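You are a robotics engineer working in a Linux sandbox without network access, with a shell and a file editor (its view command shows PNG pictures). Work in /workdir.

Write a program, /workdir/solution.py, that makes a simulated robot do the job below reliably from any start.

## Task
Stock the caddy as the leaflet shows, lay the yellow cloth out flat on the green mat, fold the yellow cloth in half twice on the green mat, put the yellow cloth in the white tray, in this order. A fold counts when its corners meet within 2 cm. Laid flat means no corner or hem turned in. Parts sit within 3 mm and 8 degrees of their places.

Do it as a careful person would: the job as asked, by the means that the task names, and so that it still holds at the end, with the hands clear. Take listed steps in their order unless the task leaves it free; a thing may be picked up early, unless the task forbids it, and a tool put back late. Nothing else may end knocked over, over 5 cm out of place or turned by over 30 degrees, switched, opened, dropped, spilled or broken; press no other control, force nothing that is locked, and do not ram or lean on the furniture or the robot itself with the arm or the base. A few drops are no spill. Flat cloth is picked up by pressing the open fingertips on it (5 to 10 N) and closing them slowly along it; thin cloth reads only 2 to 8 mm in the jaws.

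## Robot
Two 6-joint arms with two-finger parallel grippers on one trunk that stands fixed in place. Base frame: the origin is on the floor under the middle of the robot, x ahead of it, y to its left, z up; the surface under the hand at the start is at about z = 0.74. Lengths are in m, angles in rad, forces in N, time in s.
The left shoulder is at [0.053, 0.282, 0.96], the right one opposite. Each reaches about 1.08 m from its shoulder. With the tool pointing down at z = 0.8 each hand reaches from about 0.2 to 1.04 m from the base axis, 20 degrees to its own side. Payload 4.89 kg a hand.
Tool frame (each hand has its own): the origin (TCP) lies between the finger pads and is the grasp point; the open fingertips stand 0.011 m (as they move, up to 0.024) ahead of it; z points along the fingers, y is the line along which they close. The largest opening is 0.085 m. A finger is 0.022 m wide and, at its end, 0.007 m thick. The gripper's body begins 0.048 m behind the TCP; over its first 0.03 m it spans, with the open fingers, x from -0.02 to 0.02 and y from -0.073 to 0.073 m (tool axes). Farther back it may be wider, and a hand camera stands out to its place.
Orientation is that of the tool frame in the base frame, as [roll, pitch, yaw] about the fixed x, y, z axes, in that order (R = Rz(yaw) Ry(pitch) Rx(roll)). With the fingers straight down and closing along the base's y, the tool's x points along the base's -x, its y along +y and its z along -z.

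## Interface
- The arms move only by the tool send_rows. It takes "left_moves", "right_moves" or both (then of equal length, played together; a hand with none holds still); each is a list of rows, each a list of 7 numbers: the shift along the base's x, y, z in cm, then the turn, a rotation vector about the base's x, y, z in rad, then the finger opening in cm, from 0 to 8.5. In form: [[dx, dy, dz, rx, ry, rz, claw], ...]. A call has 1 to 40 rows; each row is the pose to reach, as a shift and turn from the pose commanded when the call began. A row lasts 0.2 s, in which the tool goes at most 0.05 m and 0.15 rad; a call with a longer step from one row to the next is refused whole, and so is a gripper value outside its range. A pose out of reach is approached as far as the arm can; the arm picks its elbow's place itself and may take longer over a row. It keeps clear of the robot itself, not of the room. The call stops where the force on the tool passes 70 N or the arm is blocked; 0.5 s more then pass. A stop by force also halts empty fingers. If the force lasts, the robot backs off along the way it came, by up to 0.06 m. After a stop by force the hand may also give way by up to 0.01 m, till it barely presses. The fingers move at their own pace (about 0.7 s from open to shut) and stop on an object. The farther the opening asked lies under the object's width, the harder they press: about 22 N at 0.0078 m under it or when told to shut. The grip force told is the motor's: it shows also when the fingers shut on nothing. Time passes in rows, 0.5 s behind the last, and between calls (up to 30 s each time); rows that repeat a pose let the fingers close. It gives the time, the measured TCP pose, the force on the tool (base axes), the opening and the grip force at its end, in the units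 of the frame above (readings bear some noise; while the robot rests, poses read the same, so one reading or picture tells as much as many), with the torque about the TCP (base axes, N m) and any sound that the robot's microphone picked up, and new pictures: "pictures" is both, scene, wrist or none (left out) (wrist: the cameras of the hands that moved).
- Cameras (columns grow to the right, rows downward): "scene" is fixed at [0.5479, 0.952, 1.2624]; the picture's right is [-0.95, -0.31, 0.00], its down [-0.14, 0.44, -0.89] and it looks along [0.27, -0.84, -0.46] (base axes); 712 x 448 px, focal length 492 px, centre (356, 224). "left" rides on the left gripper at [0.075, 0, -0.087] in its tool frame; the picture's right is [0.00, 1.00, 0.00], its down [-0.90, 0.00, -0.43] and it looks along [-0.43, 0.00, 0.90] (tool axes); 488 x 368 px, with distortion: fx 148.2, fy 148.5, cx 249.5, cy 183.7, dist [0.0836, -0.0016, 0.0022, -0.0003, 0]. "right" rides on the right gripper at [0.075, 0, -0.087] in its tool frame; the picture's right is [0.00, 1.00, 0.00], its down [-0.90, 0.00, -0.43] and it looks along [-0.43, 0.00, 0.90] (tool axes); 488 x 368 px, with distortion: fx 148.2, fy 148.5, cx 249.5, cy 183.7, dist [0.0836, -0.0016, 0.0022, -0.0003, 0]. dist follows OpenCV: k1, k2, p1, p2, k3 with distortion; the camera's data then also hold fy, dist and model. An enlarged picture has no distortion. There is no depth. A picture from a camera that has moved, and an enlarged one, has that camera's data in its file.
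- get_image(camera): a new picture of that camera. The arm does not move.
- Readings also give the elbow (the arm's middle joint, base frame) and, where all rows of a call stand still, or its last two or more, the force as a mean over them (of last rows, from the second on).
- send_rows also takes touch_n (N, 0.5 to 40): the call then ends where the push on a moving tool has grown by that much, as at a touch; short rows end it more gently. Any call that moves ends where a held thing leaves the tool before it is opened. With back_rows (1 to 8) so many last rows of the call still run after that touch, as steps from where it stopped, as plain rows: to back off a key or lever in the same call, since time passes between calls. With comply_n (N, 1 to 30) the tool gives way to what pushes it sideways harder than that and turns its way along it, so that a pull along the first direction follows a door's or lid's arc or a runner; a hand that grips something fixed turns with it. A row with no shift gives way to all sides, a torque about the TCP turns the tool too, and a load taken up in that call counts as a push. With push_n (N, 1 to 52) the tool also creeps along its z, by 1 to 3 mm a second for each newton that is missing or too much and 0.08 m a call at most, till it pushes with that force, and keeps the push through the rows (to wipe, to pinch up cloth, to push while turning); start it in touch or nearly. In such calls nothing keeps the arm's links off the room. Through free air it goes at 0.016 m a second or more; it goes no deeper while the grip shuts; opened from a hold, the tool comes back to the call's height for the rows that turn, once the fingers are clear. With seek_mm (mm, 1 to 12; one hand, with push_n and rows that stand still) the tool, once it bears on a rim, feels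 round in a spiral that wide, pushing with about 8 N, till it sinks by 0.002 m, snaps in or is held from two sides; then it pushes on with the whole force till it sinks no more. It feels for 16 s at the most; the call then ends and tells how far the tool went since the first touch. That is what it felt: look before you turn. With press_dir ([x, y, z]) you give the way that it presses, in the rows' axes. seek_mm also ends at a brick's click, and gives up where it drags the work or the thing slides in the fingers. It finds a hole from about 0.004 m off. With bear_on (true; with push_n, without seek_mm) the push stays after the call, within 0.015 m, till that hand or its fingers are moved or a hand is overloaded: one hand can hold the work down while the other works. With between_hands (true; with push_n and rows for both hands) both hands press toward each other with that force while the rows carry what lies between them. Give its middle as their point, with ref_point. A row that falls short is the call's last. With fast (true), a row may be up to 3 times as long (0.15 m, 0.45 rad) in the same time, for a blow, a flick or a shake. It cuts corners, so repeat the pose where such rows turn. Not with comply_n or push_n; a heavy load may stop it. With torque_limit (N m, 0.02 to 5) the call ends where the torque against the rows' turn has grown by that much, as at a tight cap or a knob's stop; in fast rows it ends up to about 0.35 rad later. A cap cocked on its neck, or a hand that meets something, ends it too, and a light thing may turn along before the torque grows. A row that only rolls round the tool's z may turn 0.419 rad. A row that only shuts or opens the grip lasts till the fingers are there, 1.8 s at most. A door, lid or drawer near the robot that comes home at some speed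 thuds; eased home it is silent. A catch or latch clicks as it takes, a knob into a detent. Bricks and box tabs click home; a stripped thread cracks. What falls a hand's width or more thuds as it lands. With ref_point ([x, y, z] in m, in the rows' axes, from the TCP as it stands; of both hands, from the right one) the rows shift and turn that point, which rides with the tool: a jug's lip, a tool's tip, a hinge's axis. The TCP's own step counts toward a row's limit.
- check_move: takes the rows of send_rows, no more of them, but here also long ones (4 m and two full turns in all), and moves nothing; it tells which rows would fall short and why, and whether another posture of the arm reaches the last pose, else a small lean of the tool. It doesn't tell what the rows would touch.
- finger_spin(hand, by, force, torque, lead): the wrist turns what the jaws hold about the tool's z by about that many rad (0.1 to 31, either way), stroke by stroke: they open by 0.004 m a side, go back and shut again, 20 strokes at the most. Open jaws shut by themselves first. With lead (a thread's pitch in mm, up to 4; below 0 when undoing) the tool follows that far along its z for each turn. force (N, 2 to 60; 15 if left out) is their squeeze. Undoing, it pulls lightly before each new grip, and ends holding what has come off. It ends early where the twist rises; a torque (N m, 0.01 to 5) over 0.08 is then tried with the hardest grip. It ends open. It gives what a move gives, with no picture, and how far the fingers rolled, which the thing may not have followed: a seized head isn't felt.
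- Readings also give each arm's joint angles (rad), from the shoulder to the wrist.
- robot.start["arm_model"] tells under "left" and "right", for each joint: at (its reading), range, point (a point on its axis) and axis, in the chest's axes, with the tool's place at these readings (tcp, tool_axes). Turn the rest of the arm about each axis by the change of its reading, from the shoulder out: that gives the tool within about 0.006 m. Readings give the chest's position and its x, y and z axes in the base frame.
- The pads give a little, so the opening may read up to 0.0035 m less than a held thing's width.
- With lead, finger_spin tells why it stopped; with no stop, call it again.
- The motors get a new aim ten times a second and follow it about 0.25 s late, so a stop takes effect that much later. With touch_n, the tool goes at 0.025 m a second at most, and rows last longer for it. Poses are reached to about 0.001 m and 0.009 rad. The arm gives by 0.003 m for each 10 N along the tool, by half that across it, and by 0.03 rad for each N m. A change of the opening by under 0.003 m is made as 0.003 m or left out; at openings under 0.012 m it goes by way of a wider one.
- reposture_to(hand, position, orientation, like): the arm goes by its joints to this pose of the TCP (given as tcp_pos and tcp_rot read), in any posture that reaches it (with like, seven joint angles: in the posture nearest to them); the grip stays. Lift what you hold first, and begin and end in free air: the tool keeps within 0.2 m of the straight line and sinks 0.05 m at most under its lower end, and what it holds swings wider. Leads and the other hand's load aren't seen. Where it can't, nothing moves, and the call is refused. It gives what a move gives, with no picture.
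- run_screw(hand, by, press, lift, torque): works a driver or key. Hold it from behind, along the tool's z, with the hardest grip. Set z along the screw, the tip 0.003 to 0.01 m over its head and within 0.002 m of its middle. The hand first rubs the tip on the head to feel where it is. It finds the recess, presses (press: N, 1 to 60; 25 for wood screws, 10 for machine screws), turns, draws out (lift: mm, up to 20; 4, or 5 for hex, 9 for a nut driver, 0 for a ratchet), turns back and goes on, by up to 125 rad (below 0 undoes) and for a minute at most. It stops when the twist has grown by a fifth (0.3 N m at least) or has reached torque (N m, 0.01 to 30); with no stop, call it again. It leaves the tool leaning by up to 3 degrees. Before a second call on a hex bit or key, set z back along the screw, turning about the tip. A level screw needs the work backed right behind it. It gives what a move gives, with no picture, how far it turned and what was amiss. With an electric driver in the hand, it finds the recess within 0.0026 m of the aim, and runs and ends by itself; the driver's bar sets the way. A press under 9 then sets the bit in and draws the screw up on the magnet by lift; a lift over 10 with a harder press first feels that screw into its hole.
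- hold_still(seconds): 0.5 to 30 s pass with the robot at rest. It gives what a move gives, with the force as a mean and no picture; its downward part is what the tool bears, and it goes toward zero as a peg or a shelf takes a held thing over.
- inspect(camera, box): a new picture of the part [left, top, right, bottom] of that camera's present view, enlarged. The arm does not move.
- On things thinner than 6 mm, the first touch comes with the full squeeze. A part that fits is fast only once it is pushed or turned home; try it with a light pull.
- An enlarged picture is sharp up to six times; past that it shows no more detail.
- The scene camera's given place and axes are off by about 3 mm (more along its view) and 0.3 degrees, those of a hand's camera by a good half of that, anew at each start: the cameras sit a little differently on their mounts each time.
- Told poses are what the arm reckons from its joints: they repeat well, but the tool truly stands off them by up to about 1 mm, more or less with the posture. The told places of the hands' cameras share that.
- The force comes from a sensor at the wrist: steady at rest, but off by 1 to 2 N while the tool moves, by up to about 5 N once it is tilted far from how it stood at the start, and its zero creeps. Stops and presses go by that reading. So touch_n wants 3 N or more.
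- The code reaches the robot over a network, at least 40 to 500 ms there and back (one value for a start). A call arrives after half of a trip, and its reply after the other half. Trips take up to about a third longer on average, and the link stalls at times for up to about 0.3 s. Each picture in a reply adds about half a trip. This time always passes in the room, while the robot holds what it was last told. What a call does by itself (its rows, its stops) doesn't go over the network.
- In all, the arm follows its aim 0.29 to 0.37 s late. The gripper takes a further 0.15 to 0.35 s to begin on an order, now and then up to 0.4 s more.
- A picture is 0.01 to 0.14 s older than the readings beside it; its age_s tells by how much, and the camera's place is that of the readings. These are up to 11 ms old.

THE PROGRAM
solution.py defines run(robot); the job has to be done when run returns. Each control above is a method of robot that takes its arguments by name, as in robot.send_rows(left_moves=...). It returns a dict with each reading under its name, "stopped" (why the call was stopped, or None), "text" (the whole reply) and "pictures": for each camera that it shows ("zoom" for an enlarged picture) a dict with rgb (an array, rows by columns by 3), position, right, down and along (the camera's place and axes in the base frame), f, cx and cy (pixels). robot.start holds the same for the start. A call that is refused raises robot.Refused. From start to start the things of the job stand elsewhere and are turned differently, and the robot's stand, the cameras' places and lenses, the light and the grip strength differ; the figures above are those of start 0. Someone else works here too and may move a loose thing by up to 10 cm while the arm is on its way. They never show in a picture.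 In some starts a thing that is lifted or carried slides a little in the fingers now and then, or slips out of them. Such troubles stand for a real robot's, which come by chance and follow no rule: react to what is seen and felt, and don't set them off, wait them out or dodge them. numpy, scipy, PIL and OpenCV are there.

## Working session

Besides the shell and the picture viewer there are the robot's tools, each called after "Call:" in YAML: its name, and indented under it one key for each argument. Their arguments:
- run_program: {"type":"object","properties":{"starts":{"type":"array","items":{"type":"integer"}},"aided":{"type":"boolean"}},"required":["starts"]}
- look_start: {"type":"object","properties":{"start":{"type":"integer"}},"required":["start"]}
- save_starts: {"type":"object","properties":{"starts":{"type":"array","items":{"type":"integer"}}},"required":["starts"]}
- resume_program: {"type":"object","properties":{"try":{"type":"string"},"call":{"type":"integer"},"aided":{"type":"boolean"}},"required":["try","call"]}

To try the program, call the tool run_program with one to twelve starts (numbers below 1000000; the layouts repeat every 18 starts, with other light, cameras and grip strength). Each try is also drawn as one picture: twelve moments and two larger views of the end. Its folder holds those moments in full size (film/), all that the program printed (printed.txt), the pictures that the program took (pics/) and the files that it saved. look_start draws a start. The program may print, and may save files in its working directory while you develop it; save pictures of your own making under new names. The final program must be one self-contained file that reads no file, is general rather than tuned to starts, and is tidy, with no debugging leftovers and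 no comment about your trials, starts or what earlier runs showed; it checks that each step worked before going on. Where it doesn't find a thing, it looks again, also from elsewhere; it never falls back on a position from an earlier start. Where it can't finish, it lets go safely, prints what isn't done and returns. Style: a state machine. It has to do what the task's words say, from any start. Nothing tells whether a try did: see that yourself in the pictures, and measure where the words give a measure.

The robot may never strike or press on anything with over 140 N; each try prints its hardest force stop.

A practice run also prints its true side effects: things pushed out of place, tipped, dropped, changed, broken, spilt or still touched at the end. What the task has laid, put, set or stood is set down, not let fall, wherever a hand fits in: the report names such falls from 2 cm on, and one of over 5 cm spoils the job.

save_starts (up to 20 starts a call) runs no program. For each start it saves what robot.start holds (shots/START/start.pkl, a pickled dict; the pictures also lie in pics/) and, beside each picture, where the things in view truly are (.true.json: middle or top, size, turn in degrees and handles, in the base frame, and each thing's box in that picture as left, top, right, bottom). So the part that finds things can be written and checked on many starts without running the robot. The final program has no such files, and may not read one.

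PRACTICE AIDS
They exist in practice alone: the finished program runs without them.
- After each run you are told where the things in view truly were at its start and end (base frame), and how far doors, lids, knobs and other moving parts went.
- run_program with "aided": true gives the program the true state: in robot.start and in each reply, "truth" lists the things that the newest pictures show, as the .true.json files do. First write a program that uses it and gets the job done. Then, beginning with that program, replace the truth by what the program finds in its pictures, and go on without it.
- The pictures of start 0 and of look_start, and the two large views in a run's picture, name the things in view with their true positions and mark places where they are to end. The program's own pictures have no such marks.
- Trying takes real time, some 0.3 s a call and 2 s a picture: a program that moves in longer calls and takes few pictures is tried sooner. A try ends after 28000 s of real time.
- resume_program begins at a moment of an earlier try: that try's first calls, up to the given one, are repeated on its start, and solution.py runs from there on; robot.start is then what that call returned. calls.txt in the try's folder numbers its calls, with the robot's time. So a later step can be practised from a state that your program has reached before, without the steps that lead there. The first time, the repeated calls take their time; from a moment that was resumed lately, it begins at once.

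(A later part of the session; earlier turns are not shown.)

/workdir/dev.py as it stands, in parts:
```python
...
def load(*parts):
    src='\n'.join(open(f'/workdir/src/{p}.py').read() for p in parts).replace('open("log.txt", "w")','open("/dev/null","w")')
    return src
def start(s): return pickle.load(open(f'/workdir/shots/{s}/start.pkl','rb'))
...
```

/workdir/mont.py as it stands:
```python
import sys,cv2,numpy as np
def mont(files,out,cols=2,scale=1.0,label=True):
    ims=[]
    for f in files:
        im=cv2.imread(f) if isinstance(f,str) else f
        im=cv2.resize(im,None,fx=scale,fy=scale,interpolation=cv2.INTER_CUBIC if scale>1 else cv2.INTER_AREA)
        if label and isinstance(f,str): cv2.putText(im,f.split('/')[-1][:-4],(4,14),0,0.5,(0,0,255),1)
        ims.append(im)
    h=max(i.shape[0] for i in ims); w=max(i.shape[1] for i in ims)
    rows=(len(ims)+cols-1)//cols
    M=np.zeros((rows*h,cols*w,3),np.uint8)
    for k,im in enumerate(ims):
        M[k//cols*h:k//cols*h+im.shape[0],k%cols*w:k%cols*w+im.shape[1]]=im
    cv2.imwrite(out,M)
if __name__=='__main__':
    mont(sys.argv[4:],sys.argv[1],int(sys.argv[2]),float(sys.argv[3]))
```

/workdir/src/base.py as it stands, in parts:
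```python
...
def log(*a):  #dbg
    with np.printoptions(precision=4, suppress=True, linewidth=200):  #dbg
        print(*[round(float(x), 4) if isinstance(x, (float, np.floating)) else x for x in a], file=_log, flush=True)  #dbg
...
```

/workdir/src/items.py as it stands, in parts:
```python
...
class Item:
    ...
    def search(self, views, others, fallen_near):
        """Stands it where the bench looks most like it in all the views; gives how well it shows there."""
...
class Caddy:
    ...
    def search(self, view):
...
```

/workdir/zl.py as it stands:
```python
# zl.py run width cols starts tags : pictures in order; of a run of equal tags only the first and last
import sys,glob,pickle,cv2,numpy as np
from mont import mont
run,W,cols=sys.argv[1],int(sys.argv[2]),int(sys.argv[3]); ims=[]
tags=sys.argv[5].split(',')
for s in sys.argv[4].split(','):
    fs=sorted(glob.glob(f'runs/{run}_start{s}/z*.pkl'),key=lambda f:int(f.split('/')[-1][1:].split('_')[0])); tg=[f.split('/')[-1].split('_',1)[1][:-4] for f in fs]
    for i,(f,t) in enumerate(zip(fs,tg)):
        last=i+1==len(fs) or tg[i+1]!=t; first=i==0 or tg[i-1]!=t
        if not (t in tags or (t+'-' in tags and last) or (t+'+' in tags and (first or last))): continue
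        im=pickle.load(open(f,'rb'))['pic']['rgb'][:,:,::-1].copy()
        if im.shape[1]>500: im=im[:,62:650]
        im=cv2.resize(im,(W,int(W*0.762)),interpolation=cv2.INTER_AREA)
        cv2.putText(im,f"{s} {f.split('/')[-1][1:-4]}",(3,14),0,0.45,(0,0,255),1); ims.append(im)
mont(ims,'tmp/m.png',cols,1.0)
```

```bash
cd /workdir; for s in 1 4 8 15 5 2 7 9 13 10 16; do grep -A1 'zoom left hem' runs/041_start$s/log.txt | grep cloth | python3 -c "
import sys,re,ast
for l in sys.stdin:
    m=re.search(r'(\[\[.*\]\])',l); c=sorted(ast.literal_eval(m[1]))[:2]; c.sort(key=lambda p:-p[1]); print($s,c, end=' | ')
print()
"; done; python3 - <<'E'
import pickle,glob
for s in range(18):
    try: d=pickle.load(open(f'shots/{s}/start.pkl','rb')); print(s,d['pictures']['scene']['position'],d['pictures']['scene']['along'], d['arm_model']['left']['range'] if s==0 else '')
    except Exception as e: print(s,e)
E
```

```text
1 [[0.63, 0.101, 0.73], [0.633, -0.197, 0.725]] | 
4 [[0.578, 0.048, 0.729], [0.583, -0.249, 0.727]] | 
8 [[0.582, 0.053, 0.732], [0.591, -0.24, 0.727]] | 
15 [[0.581, 0.093, 0.736], [0.581, -0.205, 0.73]] | 
5 [[0.631, 0.067, 0.732], [0.638, -0.23, 0.709]] | 5 [[0.624, 0.042, 0.724], [0.628, -0.254, 0.718]] | 
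2 [[0.575, 0.084, 0.727], [0.588, -0.207, 0.73]] | 2 [[0.588, 0.1, 0.743], [0.578, -0.193, 0.746]] | 2 [[0.581, 0.098, 0.741], [0.578, -0.193, 0.747]] | 2 [[0.604, 0.096, 0.741], [0.579, -0.2, 0.745]] | 2 [[0.592, 0.094, 0.741], [0.577, -0.2, 0.743]] | 2 [[0.588, 0.094, 0.741], [0.577, -0.201, 0.743]] | 2 [[0.577, 0.09, 0.732], [0.578, -0.202, 0.744]] | 2 [[0.619, 0.097, 0.742], [0.58, -0.197, 0.742]] | 2 [[0.592, 0.094, 0.741], [0.578, -0.199, 0.741]] | 2 [[0.591, 0.094, 0.741], [0.578, -0.2, 0.742]] | 2 [[0.588, 0.094, 0.741], [0.578, -0.2, 0.742]] | 
7 [[0.631, 0.077, 0.712], [0.634, -0.216, 0.727]] | 7 [[0.648, 0.128, 0.746], [0.628, -0.165, 0.715]] | 7 [[0.64, 0.126, 0.746], [0.63, -0.166, 0.714]] | 7 [[0.625, 0.123, 0.734], [0.631, -0.166, 0.714]] | 7 [[0.651, 0.094, 0.746], [0.628, -0.197, 0.751]] | 7 [[0.642, 0.093, 0.746], [0.625, -0.197, 0.747]] | 7 [[0.641, 0.093, 0.746], [0.625, -0.197, 0.747]] | 7 [[0.64, 0.093, 0.746], [0.625, -0.198, 0.747]] | 
9 [[0.699, 0.189, 0.743], [0.629, -0.098, 0.733]] | 9 [[0.642, 0.181, 0.741], [0.628, -0.103, 0.728]] | 9 [[0.642, 0.181, 0.741], [0.627, -0.104, 0.729]] | 9 [[0.639, 0.18, 0.741], [0.627, -0.105, 0.729]] | 9 [[0.895, 0.146, 0.748], [0.63, -0.128, 0.756]] | 
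13 [[0.641, 0.164, 0.741], [0.628, -0.13, 0.733]] | 13 [[0.636, 0.161, 0.739], [0.628, -0.13, 0.733]] | 13 [[0.631, 0.159, 0.731], [0.628, -0.13, 0.733]] | 
10 [[0.731, 0.105, 0.745], [0.628, -0.166, 0.752]] | 10 [[0.622, 0.089, 0.727], [0.622, -0.17, 0.744]] | 10 [[0.638, 0.022, 0.719], [0.634, -0.273, 0.739]] | 10 [[0.702, -0.106, 0.758], [0.642, -0.218, 0.728]] | 
16 [[0.629, 0.041, 0.73], [0.629, -0.249, 0.738]] | 16 [[0.636, 0.023, 0.716], [0.632, -0.27, 0.732]] | 
0 [0.5479 0.952  1.2624] [ 0.2725 -0.8446 -0.4608] [[-2.96706, 2.96706], [-1.65806, 1.95477], [0.0, 0.0], [0.03491, 2.86234], [-1.15192, 4.76475], [-2.96706, 2.96706], [-3.05433, 3.05433]]
1 [0.5821 1.0346 1.13  ] [ 0.3102 -0.8951 -0.3202] 
2 [0.3342 0.9604 1.1096] [ 0.4492 -0.8437 -0.2941] 
3 [-0.1288  0.9662  1.1834] [ 0.6732 -0.697  -0.247 ] 
4 [0.4522 1.1881 1.4507] [ 0.2611 -0.8471 -0.4629] 
5 [-0.0835  1.6696  1.2543] [ 0.4768 -0.8573 -0.1942] 
6 [0.2302 0.7895 1.2654] [ 0.5997 -0.6716 -0.4351] 
7 [0.1689 1.1888 1.3   ] [ 0.4697 -0.8168 -0.335 ] 
8 [0.4776 0.9014 1.2149] [ 0.3231 -0.8547 -0.4063] 
9 [0.6792 1.0743 1.1623] [ 0.1453 -0.9236 -0.3549] 
10 [0.3886 0.7274 1.2862] [ 0.5078 -0.7055 -0.4943] 
11 [0.2032 0.864  1.1246] [ 0.552  -0.7726 -0.3138] 
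12 [0.2694 0.8129 1.2915] [ 0.5157 -0.7187 -0.4664] 
13 [0.2217 0.8383 1.2629] [ 0.5801 -0.6813 -0.4465] 
14 [0.1346 1.1749 1.3065] [ 0.4537 -0.8264 -0.3336] 
15 [0.1095 0.6837 1.2089] [ 0.643  -0.6535 -0.3995] 
16 [0.3858 1.0453 1.1326] [ 0.4485 -0.859  -0.247 ] 
17 [-0.0048  0.6374  1.3119] [ 0.7571 -0.4855 -0.4371] 
```

```bash
cd /workdir; python3 zl.py 041 500 3 1,7,9 under,hangCD | head; python3 - <<'E'
import cv2
im=cv2.imread('/workdir/tmp/m.png'); print(im.shape)
E
```

```text
(3429, 1500, 3)
```

```bash
cd /workdir; grep -n -B14 -A3 'FAIL fold_once' runs/041_start2/log.txt | cut -c1-260; echo; grep -A22 'STATE fold_once' runs/041_start4/log.txt | cut -c1-200
```

```text
870-  #542 t=1024.8 l:[0.6661, 0.1067, 0.769] F[-3.4, 1.8, -0.9] w0.0195 g0.1 r:[0.6656, -0.1482, 0.7693] F[0.5, 0.1, 3.0] w0.0195 g0.1
871-  #543 t=1026.4 l:[0.635, 0.1126, 0.8596] F[-4.1, 1.3, -2.9] w0.0195 g0.0 r:[0.6347, -0.1545, 0.8594] F[0.8, -0.3, 0.2] w0.0195 g0.0
872-STATE check_flat 1026.4
873-  #544 t=1030.5 r:[0.5496, -0.3998, 1.0238] F[-0.2, 0.1, -0.4] w0.0851 g0.1
874-  #545 t=1034.6 l:[0.717, -0.0207, 1.0131] F[-1.0, 0.5, -1.6] w0.0851 g0.2
875-  #546 zoom left flat
876-   cloth [291, 292, 293, 297, 414, 415] [[0.676, 0.126, 0.747], [0.675, -0.165, 0.754], [0.968, -0.168, 0.745], [0.973, 0.124, 0.743]] 0.99 0.754
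877-RES flat [291, 292, 293, 297, 414, 415] [[0.676, 0.126, 0.747], [0.675, -0.165, 0.754], [0.968, -0.168, 0.745], [0.973, 0.124, 0.743]] 0.99 0.754
878-SHEET Sheet([ 0.823 -0.023] L[295. 297. 293. 295.] b[1.9, 2.8, 1.4, 2.7] a[98, 91, 92, 99] r0.7)
879-STATE fold_once 1034.6
880-  #547 t=1039.1 l:[0.8262, 0.1243, 0.9233] F[0.7, 0.4, -0.9] w0.0851 g0.1 r:[0.821, -0.1698, 0.9227] F[-0.3, 0.1, -0.2] w0.0851 g0.0
881-  #548 t=1041.1 l:[0.8255, 0.1098, 0.7748] F[0.1, -0.2, -0.2] w0.0483 g0.1 r:[0.8206, -0.1575, 0.7752] F[-0.3, 0.0, -0.1] w0.0483 g0.0
882-  #549 t=1043.2 l:[0.8261, 0.1099, 0.7642] F[-1.6, 0.5, 9.5] w0.0496 g1.9 r:[0.8212, -0.1577, 0.7646] F[-2.3, -0.8, 8.8] w0.0486 g1.0
883-  #550 t=1045.7 l:[0.8263, 0.1098, 0.7669] F[-0.6, 1.3, 3.3] w0.0272 g1.4 r:[0.821, -0.1575, 0.7667] F[-0.1, -0.2, 0.4] w0.0371 g0.1 stopped in row 3 (right hand): the held thing left the tool; the commanded pose is now the measured one
884:FAIL fold_once stopped in row 3 (right hand): the held thing left the tool; the commanded pose is now the measured one
885-  #551 zoom scene fail
886-   cloth [279, 281, 295, 295, 404, 410] [[0.682, 0.128, 0.746], [0.685, -0.167, 0.754], [0.964, -0.169, 0.745], [0.963, 0.126, 0.743]] 0.97 0.755
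887-STATE recover 1045.7
--
1194-  #758 t=1422.6 l:[0.6661, 0.1048, 0.7689] F[-4.2, 1.8, -1.2] w0.0198 g0.0 r:[0.6662, -0.1468, 0.7697] F[1.1, -0.1, 2.9] w0.0195 g0.0
1195-  #759 t=1424.2 l:[0.6352, 0.1111, 0.859] F[-5.3, 1.2, -3.9] w0.0198 g0.0 r:[0.6348, -0.1532, 0.8594] F[0.7, 0.0, 0.1] w0.0195 g0.0
1196-STATE check_flat 1424.2
1197-  #760 t=1428.3 r:[0.5503, -0.3995, 1.0239] F[0.1, 0.0, -0.5] w0.0848 g0.1
1198-  #761 t=1432.4 l:[0.717, -0.0208, 1.0132] F[-1.1, 0.5, -2.1] w0.0851 g0.1
1199-  #762 zoom left flat
1200-   cloth [290, 292, 293, 294, 411, 416] [[0.672, -0.166, 0.747], [0.966, -0.156, 0.748], [0.96, 0.134, 0.75], [0.667, 0.126, 0.743]] 1.0 0.75
1201-RES flat [290, 292, 293, 294, 411, 416] [[0.672, -0.166, 0.747], [0.966, -0.156, 0.748], [0.96, 0.134, 0.75], [0.667, 0.126, 0.743]] 1.0 0.75
1202-SHEET Sheet([ 0.819 -0.017] L[297. 293. 291. 296.] b[1.2, 1.7, 2.1, 1.3] a[98, 91, 90, 94] r1.1)
1203-STATE fold_once 1432.4
1204-  #763 t=1436.7 l:[0.8161, 0.1296, 0.924] F[-0.4, 0.0, -1.7] w0.0851 g0.1 r:[0.8217, -0.1644, 0.923] F[-0.5, -0.6, -0.6] w0.0848 g0.1
1205-  #764 t=1438.7 l:[0.8158, 0.1169, 0.774] F[-0.7, 0.4, -0.9] w0.0483 g0.0 r:[0.8216, -0.1513, 0.7752] F[-0.5, 0.2, 0.3] w0.048 g0.0
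1206-  #765 t=1440.8 l:[0.8165, 0.1169, 0.7641] F[-2.7, 1.4, 9.8] w0.0493 g2.0 r:[0.8218, -0.1516, 0.765] F[-1.7, -0.8, 8.5] w0.0483 g0.2
1207-  #766 t=1443.3 l:[0.8166, 0.1167, 0.7666] F[-0.6, 0.5, -1.2] w0.0355 g0.1 r:[0.822, -0.1511, 0.7672] F[-0.5, -0.3, 2.2] w0.0285 g1.3 stopped in row 3 (left hand): the held thing left the tool; the commanded pose is now the measured one
1208:FAIL fold_once stopped in row 3 (left hand): the held thing left the tool; the commanded pose is now the measured one
1209-  #767 zoom scene fail
1210-   cloth [275, 276, 292, 298, 399, 409] [[0.681, -0.169, 0.745], [0.957, -0.156, 0.748], [0.953, 0.136, 0.749], [0.678, 0.129, 0.743]] 0.96 0.755
1211-STATE recover 1443.3

STATE fold_once 431.2
  #276 t=434.8 l:[0.816, 0.07, 0.9237] F[0.4, -0.5, -0.7] w0.0851 g0.1 r:[0.8132, -0.2246, 0.9234] F[0.1, -0.2, 0.3] w0.0851 g0.1
  #277 t=436.5 l:[0.8149, 0.0563, 0.7736] F[0.7, -0.4, -1.8] w0.0483 g0.1 r:[0.8133, -0.2116, 0.7745] F[0.6, -0.1, 0.2] w0.0483 g0.0
  #278 t=438.3 l:[0.8155, 0.0562, 0.7641] F[-2.2, 1.4, 11.8] w0.0488 g2.5 r:[0.8131, -0.2115, 0.7648] F[-1.7, -0.8, 10.8] w0.0488 g2.4
  #279 t=441.1 l:[0.815, 0.0557, 0.767] F[-0.8, -1.5, 7.2] w0.0272 g0.9 r:[0.8135, -0.2112, 0.7675] F[-0.8, -0.3, 7.0] w0.0264 g2.7
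  #280 t=443.6 l:[0.8149, 0.0558, 0.7675] F[-1.8, 0.3, 8.0] w0.0128 g2.0 r:[0.8131, -0.2111, 0.7679] F[-1.6, -1.0, 9.0] w0.012 g2.5
  #281 t=445.8 l:[0.8153, 0.0558, 0.7673] F[-1.2, -1.1, 7.8] w0.0024 g41.8 r:[0.8136, -0.211, 0.7678] F[0.5, 0.1, 8.5] w0.0024 g41.9
  #282 t=446.9 l:[0.8144, 0.0564, 0.7872] F[0.0, -1.2, -1.8] w0.0024 g42.1 r:[0.8131, -0.2113, 0.7882] F[0.4, -0.2, -0.5] w0.0024 g41.7
PINCH {'left': 0.0024, 'right': 0.0024}
  #283 t=448.9 l:[0.7938, 0.0534, 0.9454] F[1.1, -0.7, -1.2] w0.0024 g41.4 r:[0.794, -0.2091, 0.9452] F[0.5, 0.3, -0.6] w0.0024 g42.0
  #284 t=450.5 l:[0.7946, 0.0582, 0.9454] F[0.6, -0.4, -1.2] w0.0024 g41.3 r:[0.7939, -0.2121, 0.9454] F[0.8, 0.2, -0.4] w0.0024 g41.9
  #285 t=451.9 l:[0.7929, 0.059, 0.9459] F[0.5, -4.0, -1.9] w0.0024 g42.1 r:[0.7934, -0.2152, 0.9454] F[0.9, 4.0, -0.3] w0.0024 g41.6
SPAN F 0.2767
  #286 t=454.0 l:[0.624, 0.0297, 0.9453] F[3.6, -3.8, -1.3] w0.0024 g42.3 r:[0.8177, -0.1652, 0.9456] F[-3.6, 3.7, -0.3] w0.0024 g42.0
  #287 t=456.6 l:[0.5845, 0.0383, 0.9353] F[5.2, -0.3, -0.9] w0.0024 g41.6 r:[0.8582, 0.0364, 0.9341] F[-4.6, 0.7, -0.1] w0.0024 g41.8
  #288 t=459.4 l:[0.5837, -0.1234, 0.777] F[8.3, 0.7, -0.1] w0.0024 g42.1 r:[0.8594, -0.1237, 0.7766] F[-5.9, 2.2, 0.9] w0.0024 g41.8
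  #289 t=462.3 l:[0.5863, -0.1232, 0.7779] F[-0.2, 1.1, -0.8] w0.0203 g0.1 r:[0.8587, -0.1215, 0.776] F[1.5, 2.2, 0.7] w0.0203 g0.1
  #290 t=464.0 l:[0.5807, -0.1494, 0.87] F[0.1, 0.0, -1.3] w0.0203 g0.0 r:[0.8617, -0.1509, 0.8705] F[1.4, 1.7, 0.1] w0.0203 g0.2
  #291 t=466.4 l:[0.6228, 0.0293, 0.9655] F[-0.1, -1.0, -1.5] w0.0203 g0.1 r:[0.819, -0.166, 0.9664] F[0.3, 0.2, -0.5] w0.0203 g0.1
STATE fold_twice 466.4
  #292 t=469.0 r:[0.5495, -0.4005, 1.0227] F[0.0, 0.3, -0.1] w0.0851 g0.2
  #293 t=471.4 l:[0.717, -0.0679, 1.013] F[0.0, 0.2, -1.3] w0.0848 g0.1
  #294 zoom left fold1
```

```bash
cd /workdir; python3 - <<'E'
import json,glob,numpy as np
for s in range(18):
    T={}
    for f in glob.glob(f'shots/{s}/pics/*.true.json'):
        d=json.load(open(f)); d=d if isinstance(d,list) else d.get('things',d)
        for t in d: T[t['name']]=t
    m=np.array((T['green mat'].get('middle') or T['green mat'].get('top'))[:2])
    L=[t for n,t in T.items() if 'leaf' in n or 'card' in n]
    if s==0: print(list(T)); print(L)
    t=L[0]; print(s,m,(np.array((t.get('middle') or t.get('top'))[:2])-m).round(3),t['size'],t.get('turn'), 'tray',(np.array((T['white tray'].get('middle') or T['white tray'].get('top'))[:2])-m).round(3),T['white tray'].get('turn'))
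E
cat src/exp24.py src/res.py
```

```text
['air blower', 'acetone dropper', 'alcohol dropper', 'swab tube', 'inspection loupe', 'lens tissue pack', 'finger cot tub', 'lens brush', 'yellow cloth', 'green mat', 'white tray', 'cleaning caddy']
[]


def run(robot):
    rig = Rig(robot)
    job = ClothWork(rig)
    rig.move(left=[(vec(0.7, 0.2, 1.05), tool(), OPEN)])
    try:
        print(carry_out(job, robot.Refused))
    except Exception as e:
        import traceback; log(traceback.format_exc()); print(repr(e)[:200])
ARM={'left': {'at': [0.29444, 0.16633, 0.0, 1.68686, 1.85371, 1.5708, 0.29426], 'range': [[-2.96706, 2.96706], [-1.65806, 1.95477], [0.0, 0.0], [0.03491, 2.86234], [-1.15192, 4.76475], [-2.96706, 2.96706], [-3.05433, 3.05433]], 'point': [[0.06, 0.42, 0.0], [0.0199, 0.2879, 0.0], [0.0199, 0.2879, 0.0], [0.1253, 0.3929, 0.4191], [0.4856, 0.2836, 0.3099], [0.4487, 0.1621, 0.3099], [0.5444, 0.133, 0.2099]], 'axis': [[0.0, 0.0, -1.0], [0.2903, 0.9569, 0.0], [0.0, 0.0, 0.0], [0.2903, 0.9569, 0.0], [-0.2903, -0.9569, 0.0], [0.9569, -0.2903, 0.0003], [-0.0003, 0.0001, 1.0]], 'slides': [False, False, False, False, False, False, False], 'tcp': [0.5445, 0.133, 0.0678], 'tool_axes': [[-1.0, 0.0002, -0.0003], [0.0002, 1.0, -0.0001], [0.0003, -0.0001, -1.0]]}, 'right': {'at': [-0.02234, 0.09582, 0.0, 1.85075, 1.94622, 1.57115, -0.02321], 'range': [[-2.96706, 2.96706], [-1.65806, 1.95477], [0.0, 0.0], [0.03491, 2.86234], [-1.15192, 4.76475], [-2.96706, 2.96706], [-3.05433, 3.05433]], 'point': [[0.06, -0.42, 0.0], [0.0631, -0.282, 0.0], [0.0631, -0.282, 0.0], [0.1008, -0.4139, 0.4231], [0.4654, -0.4221, 0.2792], [0.4682, -0.2951, 0.2792], [0.5681, -0.2974, 0.1792]], 'axis': [[0.0, 0.0, 1.0], [0.0224, 0.9998, 0.0], [0.0, 0.0, 0.0], [0.0224, 0.9998, 0.0], [-0.0224, -0.9998, 0.0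], [-0.9998, 0.0224, 0.0002], [-0.0002, -0.0003, -1.0]], 'slides': [False, False, False, False, False, False, False], 'tcp': [0.5681, -0.2974, 0.0372], 'tool_axes': [[-1.0, -0.0009, 0.0002], [-0.0009, 1.0, -0.0003], [-0.0002, -0.0003, -1.0]]}}
def resumed(robot):
    if robot.start.get('time')==0: return robot
    w={h:(0 if robot.start[h+'_grip_width']<0.01 else min(8.5,100*robot.start[h+'_grip_width'])) if h+'_grip_width' in robot.start else 8.5 for h in HANDS}
    r=robot.send_rows(left_moves=[[0,0,0,0,0,0,w['left']]],right_moves=[[0,0,0,0,0,0,w['right']]],pictures='both'); r['arm_model']=ARM
    class R:
        def __getattr__(s,k): return getattr(robot,k)
    rb=R(); rb.start=r
    return rb
def gaps(w,tag):
    c=np.array(w.truth['own_corners']); d=sorted(round(1000*length(c[i]-c[j])) for i in range(4) for j in range(i))
    log('RES',tag,d,w.truth['lies_open']); print(tag,d); return dTraceback (most recent call last):
  File "<stdin>", line 10, in <module>
IndexError: list index out of range
```

```bash
cd /workdir; grep -B3 -A1 'FAIL recover' runs/041_start13/log.txt | grep '^  #' | cut -c1-200 | head -24; python3 - <<'E'
import json,glob,numpy as np
for s in range(18):
    T={}
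    for f in glob.glob(f'shots/{s}/pics/*.true.json'):
        d=json.load(open(f)); d=d if isinstance(d,list) else d.get('things',d)
        for t in d: T[t['name']]=t
    g=lambda n: np.array((T[n].get('middle') or T[n].get('top'))[:2])
    m=g('green mat'); print(s,m,'tray',(g('white tray')-m).round(3),T['white tray'].get('turn'),'cloth',(g('yellow cloth')-m).round(3))
E
```

```text
  #337 t=584.2 r:[0.5503, -0.4002, 1.0239] F[-0.4, -0.2, 0.2] w0.0851 g0.1
  #338 t=587.5 l:[0.5505, 0.3998, 1.0231] F[0.1, -0.6, -0.6] w0.0851 g0.0
  #339 t=589.9 r:[0.5678, -0.4401, 0.9808] F[-0.4, 0.0, 0.1] w0.0851 g0.0 the right forearm leant on something, up to 66 N stops so far: 1 stopped in row 4 (right hand): the arm was blocked (forearm o
  #340 zoom scene fail
  #342 t=593.0 r:[0.5678, -0.4403, 0.9808] F[-0.4, -0.2, 0.0] w0.0851 g0.0 stops so far: 1
  #343 t=595.2 l:[0.5496, 0.3989, 1.0241] F[0.4, -0.2, 0.5] w0.0851 g0.0 stops so far: 1
  #344 t=597.2 r:[0.5695, -0.4402, 0.9761] F[-0.2, -0.1, 0.1] w0.0851 g0.1 the right forearm leant on something, up to 43 N stops so far: 2 stopped in row 3 (right hand): the arm was blocked (forearm 
  #345 zoom scene fail
  #347 t=600.4 r:[0.5695, -0.4402, 0.9762] F[-0.4, -0.3, 0.1] w0.0851 g0.0 stops so far: 2
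  #348 t=602.5 l:[0.5497, 0.4001, 1.0234] F[0.2, -1.1, -0.4] w0.0851 g0.1 stops so far: 2
  #349 t=604.5 r:[0.5742, -0.4422, 0.9713] F[-0.3, -0.4, -0.2] w0.0851 g0.1 the right forearm leant on something, up to 169 N hardest press of base, trunk or arm so far: 159 N stops so far: 3 stopped 
  #350 zoom scene fail
  #352 t=607.6 r:[0.574, -0.4419, 0.9716] F[-0.4, -0.2, -0.1] w0.0851 g0.1 hardest press of base, trunk or arm so far: 159 N stops so far: 3
  #353 t=609.7 l:[0.5492, 0.4, 1.023] F[-0.4, -0.4, -0.4] w0.0851 g0.0 hardest press of base, trunk or arm so far: 159 N stops so far: 3
  #354 t=611.7 r:[0.5747, -0.4399, 0.9699] F[-0.5, -0.2, 0.1] w0.0851 g0.1 the right forearm leant on something, up to 45 N hardest press of base, trunk or arm so far: 159 N stops so far: 4 stopped in
  #355 zoom scene fail
  #357 t=614.9 r:[0.5747, -0.4398, 0.9699] F[-0.5, -0.2, 0.2] w0.0851 g0.0 hardest press of base, trunk or arm so far: 159 N stops so far: 4
  #358 t=617.1 l:[0.5499, 0.4001, 1.0233] F[-0.3, -1.4, -0.3] w0.0851 g0.0 hardest press of base, trunk or arm so far: 159 N stops so far: 4
  #359 t=619.1 r:[0.5753, -0.4403, 0.9674] F[-0.6, -0.2, 0.0] w0.0851 g0.0 the right forearm leant on something, up to 52 N hardest press of base, trunk or arm so far: 159 N stops so far: 5 stopped in
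  #360 zoom scene fail
  #362 t=622.2 r:[0.5752, -0.4403, 0.9675] F[-0.7, -0.3, 0.4] w0.0851 g0.0 hardest press of base, trunk or arm so far: 159 N stops so far: 5
  #363 t=624.4 l:[0.55, 0.4001, 1.0237] F[-0.3, -1.0, -0.1] w0.0851 g0.2 hardest press of base, trunk or arm so far: 159 N stops so far: 5
  #364 t=626.4 r:[0.5757, -0.4407, 0.9644] F[-0.9, 0.2, 0.1] w0.0851 g0.1 the right forearm leant on something, up to 39 N hardest press of base, trunk or arm so far: 159 N stops so far: 6 stopped in 
  #365 zoom scene failTraceback (most recent call last):
  File "<stdin>", line 8, in <module>
  File "<stdin>", line 7, in <lambda>
TypeError: 'NoneType' object is not subscriptable
```

View /workdir/start0/pics/000_scene.png

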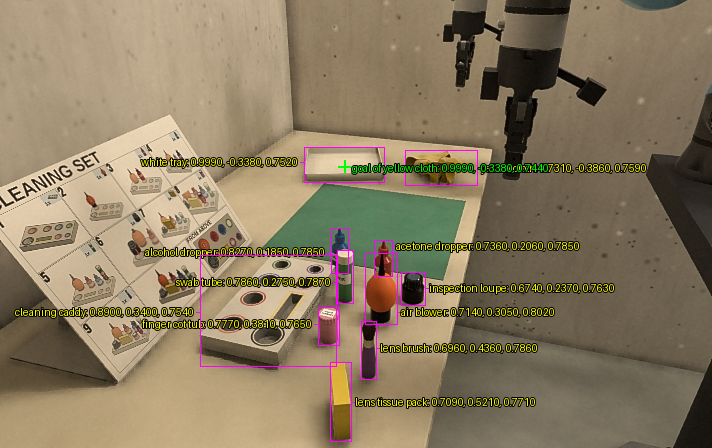

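```bash
cd /workdir; python3 - <<'E'
import json,glob,numpy as np
for s in range(18):
    T={}
    for f in glob.glob(f'shots/{s}/pics/*.true.json'):
        d=json.load(open(f)); d=d if isinstance(d,list) else d.get('things',d)
        for t in d: T[t['name']]=t
    if s==0: print(T['yellow cloth'],T['green mat'])
    def g(n):
        t=T[n]
        for k in ('middle','top','pos','position','centre'):
            if k in t: return np.array(t[k][:2])
    m=g('green mat'); c=np.array(T['yellow cloth']['own_corners'])[:,:2]-m
    print(s,m,'tray',(g('white tray')-m).round(3),'cloth',c.min(0).round(3),c.max(0).round(3))
E
grep -h '^HEM ' runs/041_start{1,4,8,15,5,2,7,9,13,10,16}/log.txt | cut -c1-50 | sort -k4 -n | head -5
```

```text
{'name': 'yellow cloth', 'centre': [0.731, -0.386, 0.759], 'corners': [[0.683, -0.299, 0.743], [0.627, -0.472, 0.741], [0.72, -0.513, 0.747], [0.829, -0.4, 0.756]], 'top_z': 0.799, 'own_corners': [[0.697, -0.3, 0.741], [0.743, -0.351, 0.741], [0.735, -0.356, 0.778], [0.627, -0.472, 0.741]], 'lies_open': 0.29, 'box': [-11, 199, 39, 253]} {'name': 'green mat', 'top': [0.82, -0.02, 0.742], 'size': [0.37, 0.38], 'yaw': -90.0}
0 [ 0.82 -0.02] tray [ 0.179 -0.318] cloth [-0.193 -0.452] [-0.077 -0.28 ]
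HEM 2.4141 [0.7659 0.0016] 0.3431 -0.3004 [C([ 0.8
HEM 2.2773 [0.8463 0.0225] 0.323 -2.1751 [C([ 0.77
HEM -21.8808 [0.679  0.0442] 0.0477 -0.5958 [C([ 0
HEM -15.8392 [0.8247 0.0675] 1.5714 -0.9267 [C([ 0
HEM 0.1917 [0.7935 0.1065] 1.5126 -0.9854 [C([ 0.7Traceback (most recent call last):
  File "<stdin>", line 12, in <module>
  File "<stdin>", line 9, in g
KeyError: 'green mat'
```

```bash
cd /workdir; ls shots/1 shots/1/pics | head -20; python3 - <<'E'
import json,glob,numpy as np,re,ast
for s in (1,4,8,15,5,2,7,9,13,10,16):
    L=open(f'runs/041_start{s}/log.txt').read().split('\n')
    i=next(k for k,l in enumerate(L) if l.startswith('BENCH')); m=np.array([float(v) for v in re.search(r'\[(.*?)\]',L[i])[1].split()])
    c=next(np.array(ast.literal_eval(re.search(r'(\[\[.*\]\])',l)[1])) for l in L[i:] if l.startswith('   cloth'))[:,:2]-m
    P=[np.array([float(v) for v in re.search(r'\[(.*?)\]',l)[1].split()])-m for l in L if l.startswith('HEM ')]
    ys=[(float(x[1].split(',')[1])-m[1],float(x[1].split(',')[0]),l[:8]) for l in L[i:] for x in [re.search(r' r:\[(.*?)\]',l)] if x]
    print(s,m,'cloth',c.min(0).round(3),c.max(0).round(3),'P',P[0].round(3),'min r y',np.round(min(ys)[:2],3),min(ys)[2])
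E
```

```text
shots/1:
pics
start.pkl

shots/1/pics:
000_left.json
000_left.png
000_left.true.json
000_right.json
000_right.png
000_right.true.json
000_scene.json
000_scene.png
000_scene.true.json
1 [ 0.8675 -0.0205] cloth [-0.186 -0.404] [-0.044 -0.269] P [-0.134 -0.438] min r y [-0.438  0.734]   #161 t
4 [ 0.8205 -0.0685] cloth [-0.222 -0.368] [-0.057 -0.244] P [-0.18  -0.411] min r y [-0.411  0.641]   #155 t
8 [ 0.8215 -0.068 ] cloth [-0.192 -0.362] [-0.038 -0.211] P [-0.139 -0.391] min r y [-0.392  0.683]   #158 t
15 [ 0.8225 -0.0205] cloth [-0.192 -0.336] [-0.033 -0.202] P [-0.141 -0.367] min r y [-0.396  1.011]   #332 t
5 [ 0.8685 -0.0695] cloth [-0.173 -0.45 ] [-0.062 -0.231] P [-0.114 -0.442] min r y [-0.442  0.755]   #156 t
2 [ 0.821 -0.021] cloth [-0.199 -0.369] [-0.038 -0.223] P [-0.139 -0.402] min r y [-0.402  0.682]   #183 t
7 [ 0.8695 -0.0205] cloth [-0.198 -0.412] [-0.051 -0.262] P [-0.145 -0.436] min r y [-0.436  0.725]   #154 t
9 [0.869  0.0285] cloth [-0.177 -0.394] [-0.034 -0.204] P [-0.137 -0.349] min r y [-0.468  0.57 ]   #579 t
13 [0.8685 0.03  ] cloth [-0.198 -0.343] [-0.036 -0.212] P [-0.171 -0.365] min r y [-0.472  0.574]   #349 t
10 [ 0.869  -0.0695] cloth [-0.198 -0.418] [-0.062 -0.282] P [-0.078 -0.413] min r y [-0.413  0.791]   #158 t
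16 [ 0.869 -0.07 ] cloth [-0.186 -0.425] [-0.049 -0.268] P [-0.108 -0.445] min r y [-0.446  0.762]   #173 t
```

```bash
cd /workdir; python3 - <<'E'
import numpy as np,math
def wy(x,y,lean=0):
    c=np.array([x-0.06,y+0.42]); sw=math.atan2(c[1],c[0])-math.asin(0.134/np.hypot(*c))
    a=np.array([math.cos(sw),math.sin(sw)]); n=np.array([-a[1],a[0]])
    return (c-0.1*a-0.134*n)[1]-0.42
for name,x,y,m in [('blk13',0.568,-0.440,0.03),('blk13b',.575,-.4407,.03),('park',.55,-.4,.03),('p16',0.762,-0.516,-0.07),('p5',0.755,-0.5115,-0.0695),('p1',.734,-.4585,-.0205),('look',.795,-.39,.03),('tow',1.05,-.39,.03),('tow',1.05,-.42,.03)]:
    print(name,round(wy(x,y)-m,3))
E
grep -h 'TRAY' runs/041_start{1,4,8,15,5,2,7,9,13,10,16}/log.txt | grep -v INTRAY| cut -c1-45 | awk 'NR%1==0' | head -30; grep -c leant runs/0[34]*/log.txt | grep -v ':0'
```

```text
blk13 -0.568
blk13b -0.569
park -0.537
p16 -0.541
p5 -0.537
p1 -0.542
look -0.538
tow -0.543
tow -0.569
TRAY 0.862 [ 1.0623 -0.3285] 0.1346 {'name': 
TRAY 0.9426 [ 1.0616 -0.3297] 0.1346 {'name':
TRAY 0.9675 [ 1.0262 -0.3326] 0.1346 {'name':
TRAY 0.8667 [ 1.0267 -0.3321] 0.1346 {'name':
TRAY 0.9423 [ 1.0143 -0.3766] 0.1946 {'name':
TRAY 0.9212 [ 1.0133 -0.3764] 0.1946 {'name':
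TRAY 0.8988 [ 1.0138 -0.3759] 0.1946 {'name':
TRAY 0.8311 [ 0.9575 -0.3965] 0.0146 {'name':
TRAY 0.6858 [ 0.9565 -0.396 ] 0.0146 {'name':
TRAY 0.6008 [ 0.957 -0.397] 0.0146 {'name': '
TRAY 0.6601 [ 0.9743 -0.3574] -0.0854 {'name'
TRAY 0.7492 [ 0.9748 -0.3569] -0.0854 {'name'
TRAY 0.4502 [ 0.9752 -0.3579] -0.0854 {'name'
TRAY 0.9275 [ 1.0876 -0.3674] 0.3946 {'name':
TRAY 0.94 [ 1.0867 -0.3675] 0.3946 {'name': '
TRAY 0.9562 [ 1.0492 -0.3812] 0.3946 {'name':
TRAY 0.8863 [ 1.0497 -0.3807] 0.3946 {'name':
TRAY 0.9358 [ 1.0523 -0.3222] 0.6146 {'name':
TRAY 0.9768 [ 1.0044 -0.342 ] 0.1146 {'name':
TRAY 0.7091 [ 1.0562 -0.3064] 0.0346 {'name':
TRAY 0.9891 [ 1.0014 -0.3191] -0.3054 {'name'
TRAY 0.9817 [ 0.9825 -0.3991] -0.0254 {'name'
TRAY 0.9506 [ 0.9979 -0.4148] -0.0654 {'name'
runs/041_start13/log.txt:6
runs/041_start9/log.txt:4
```

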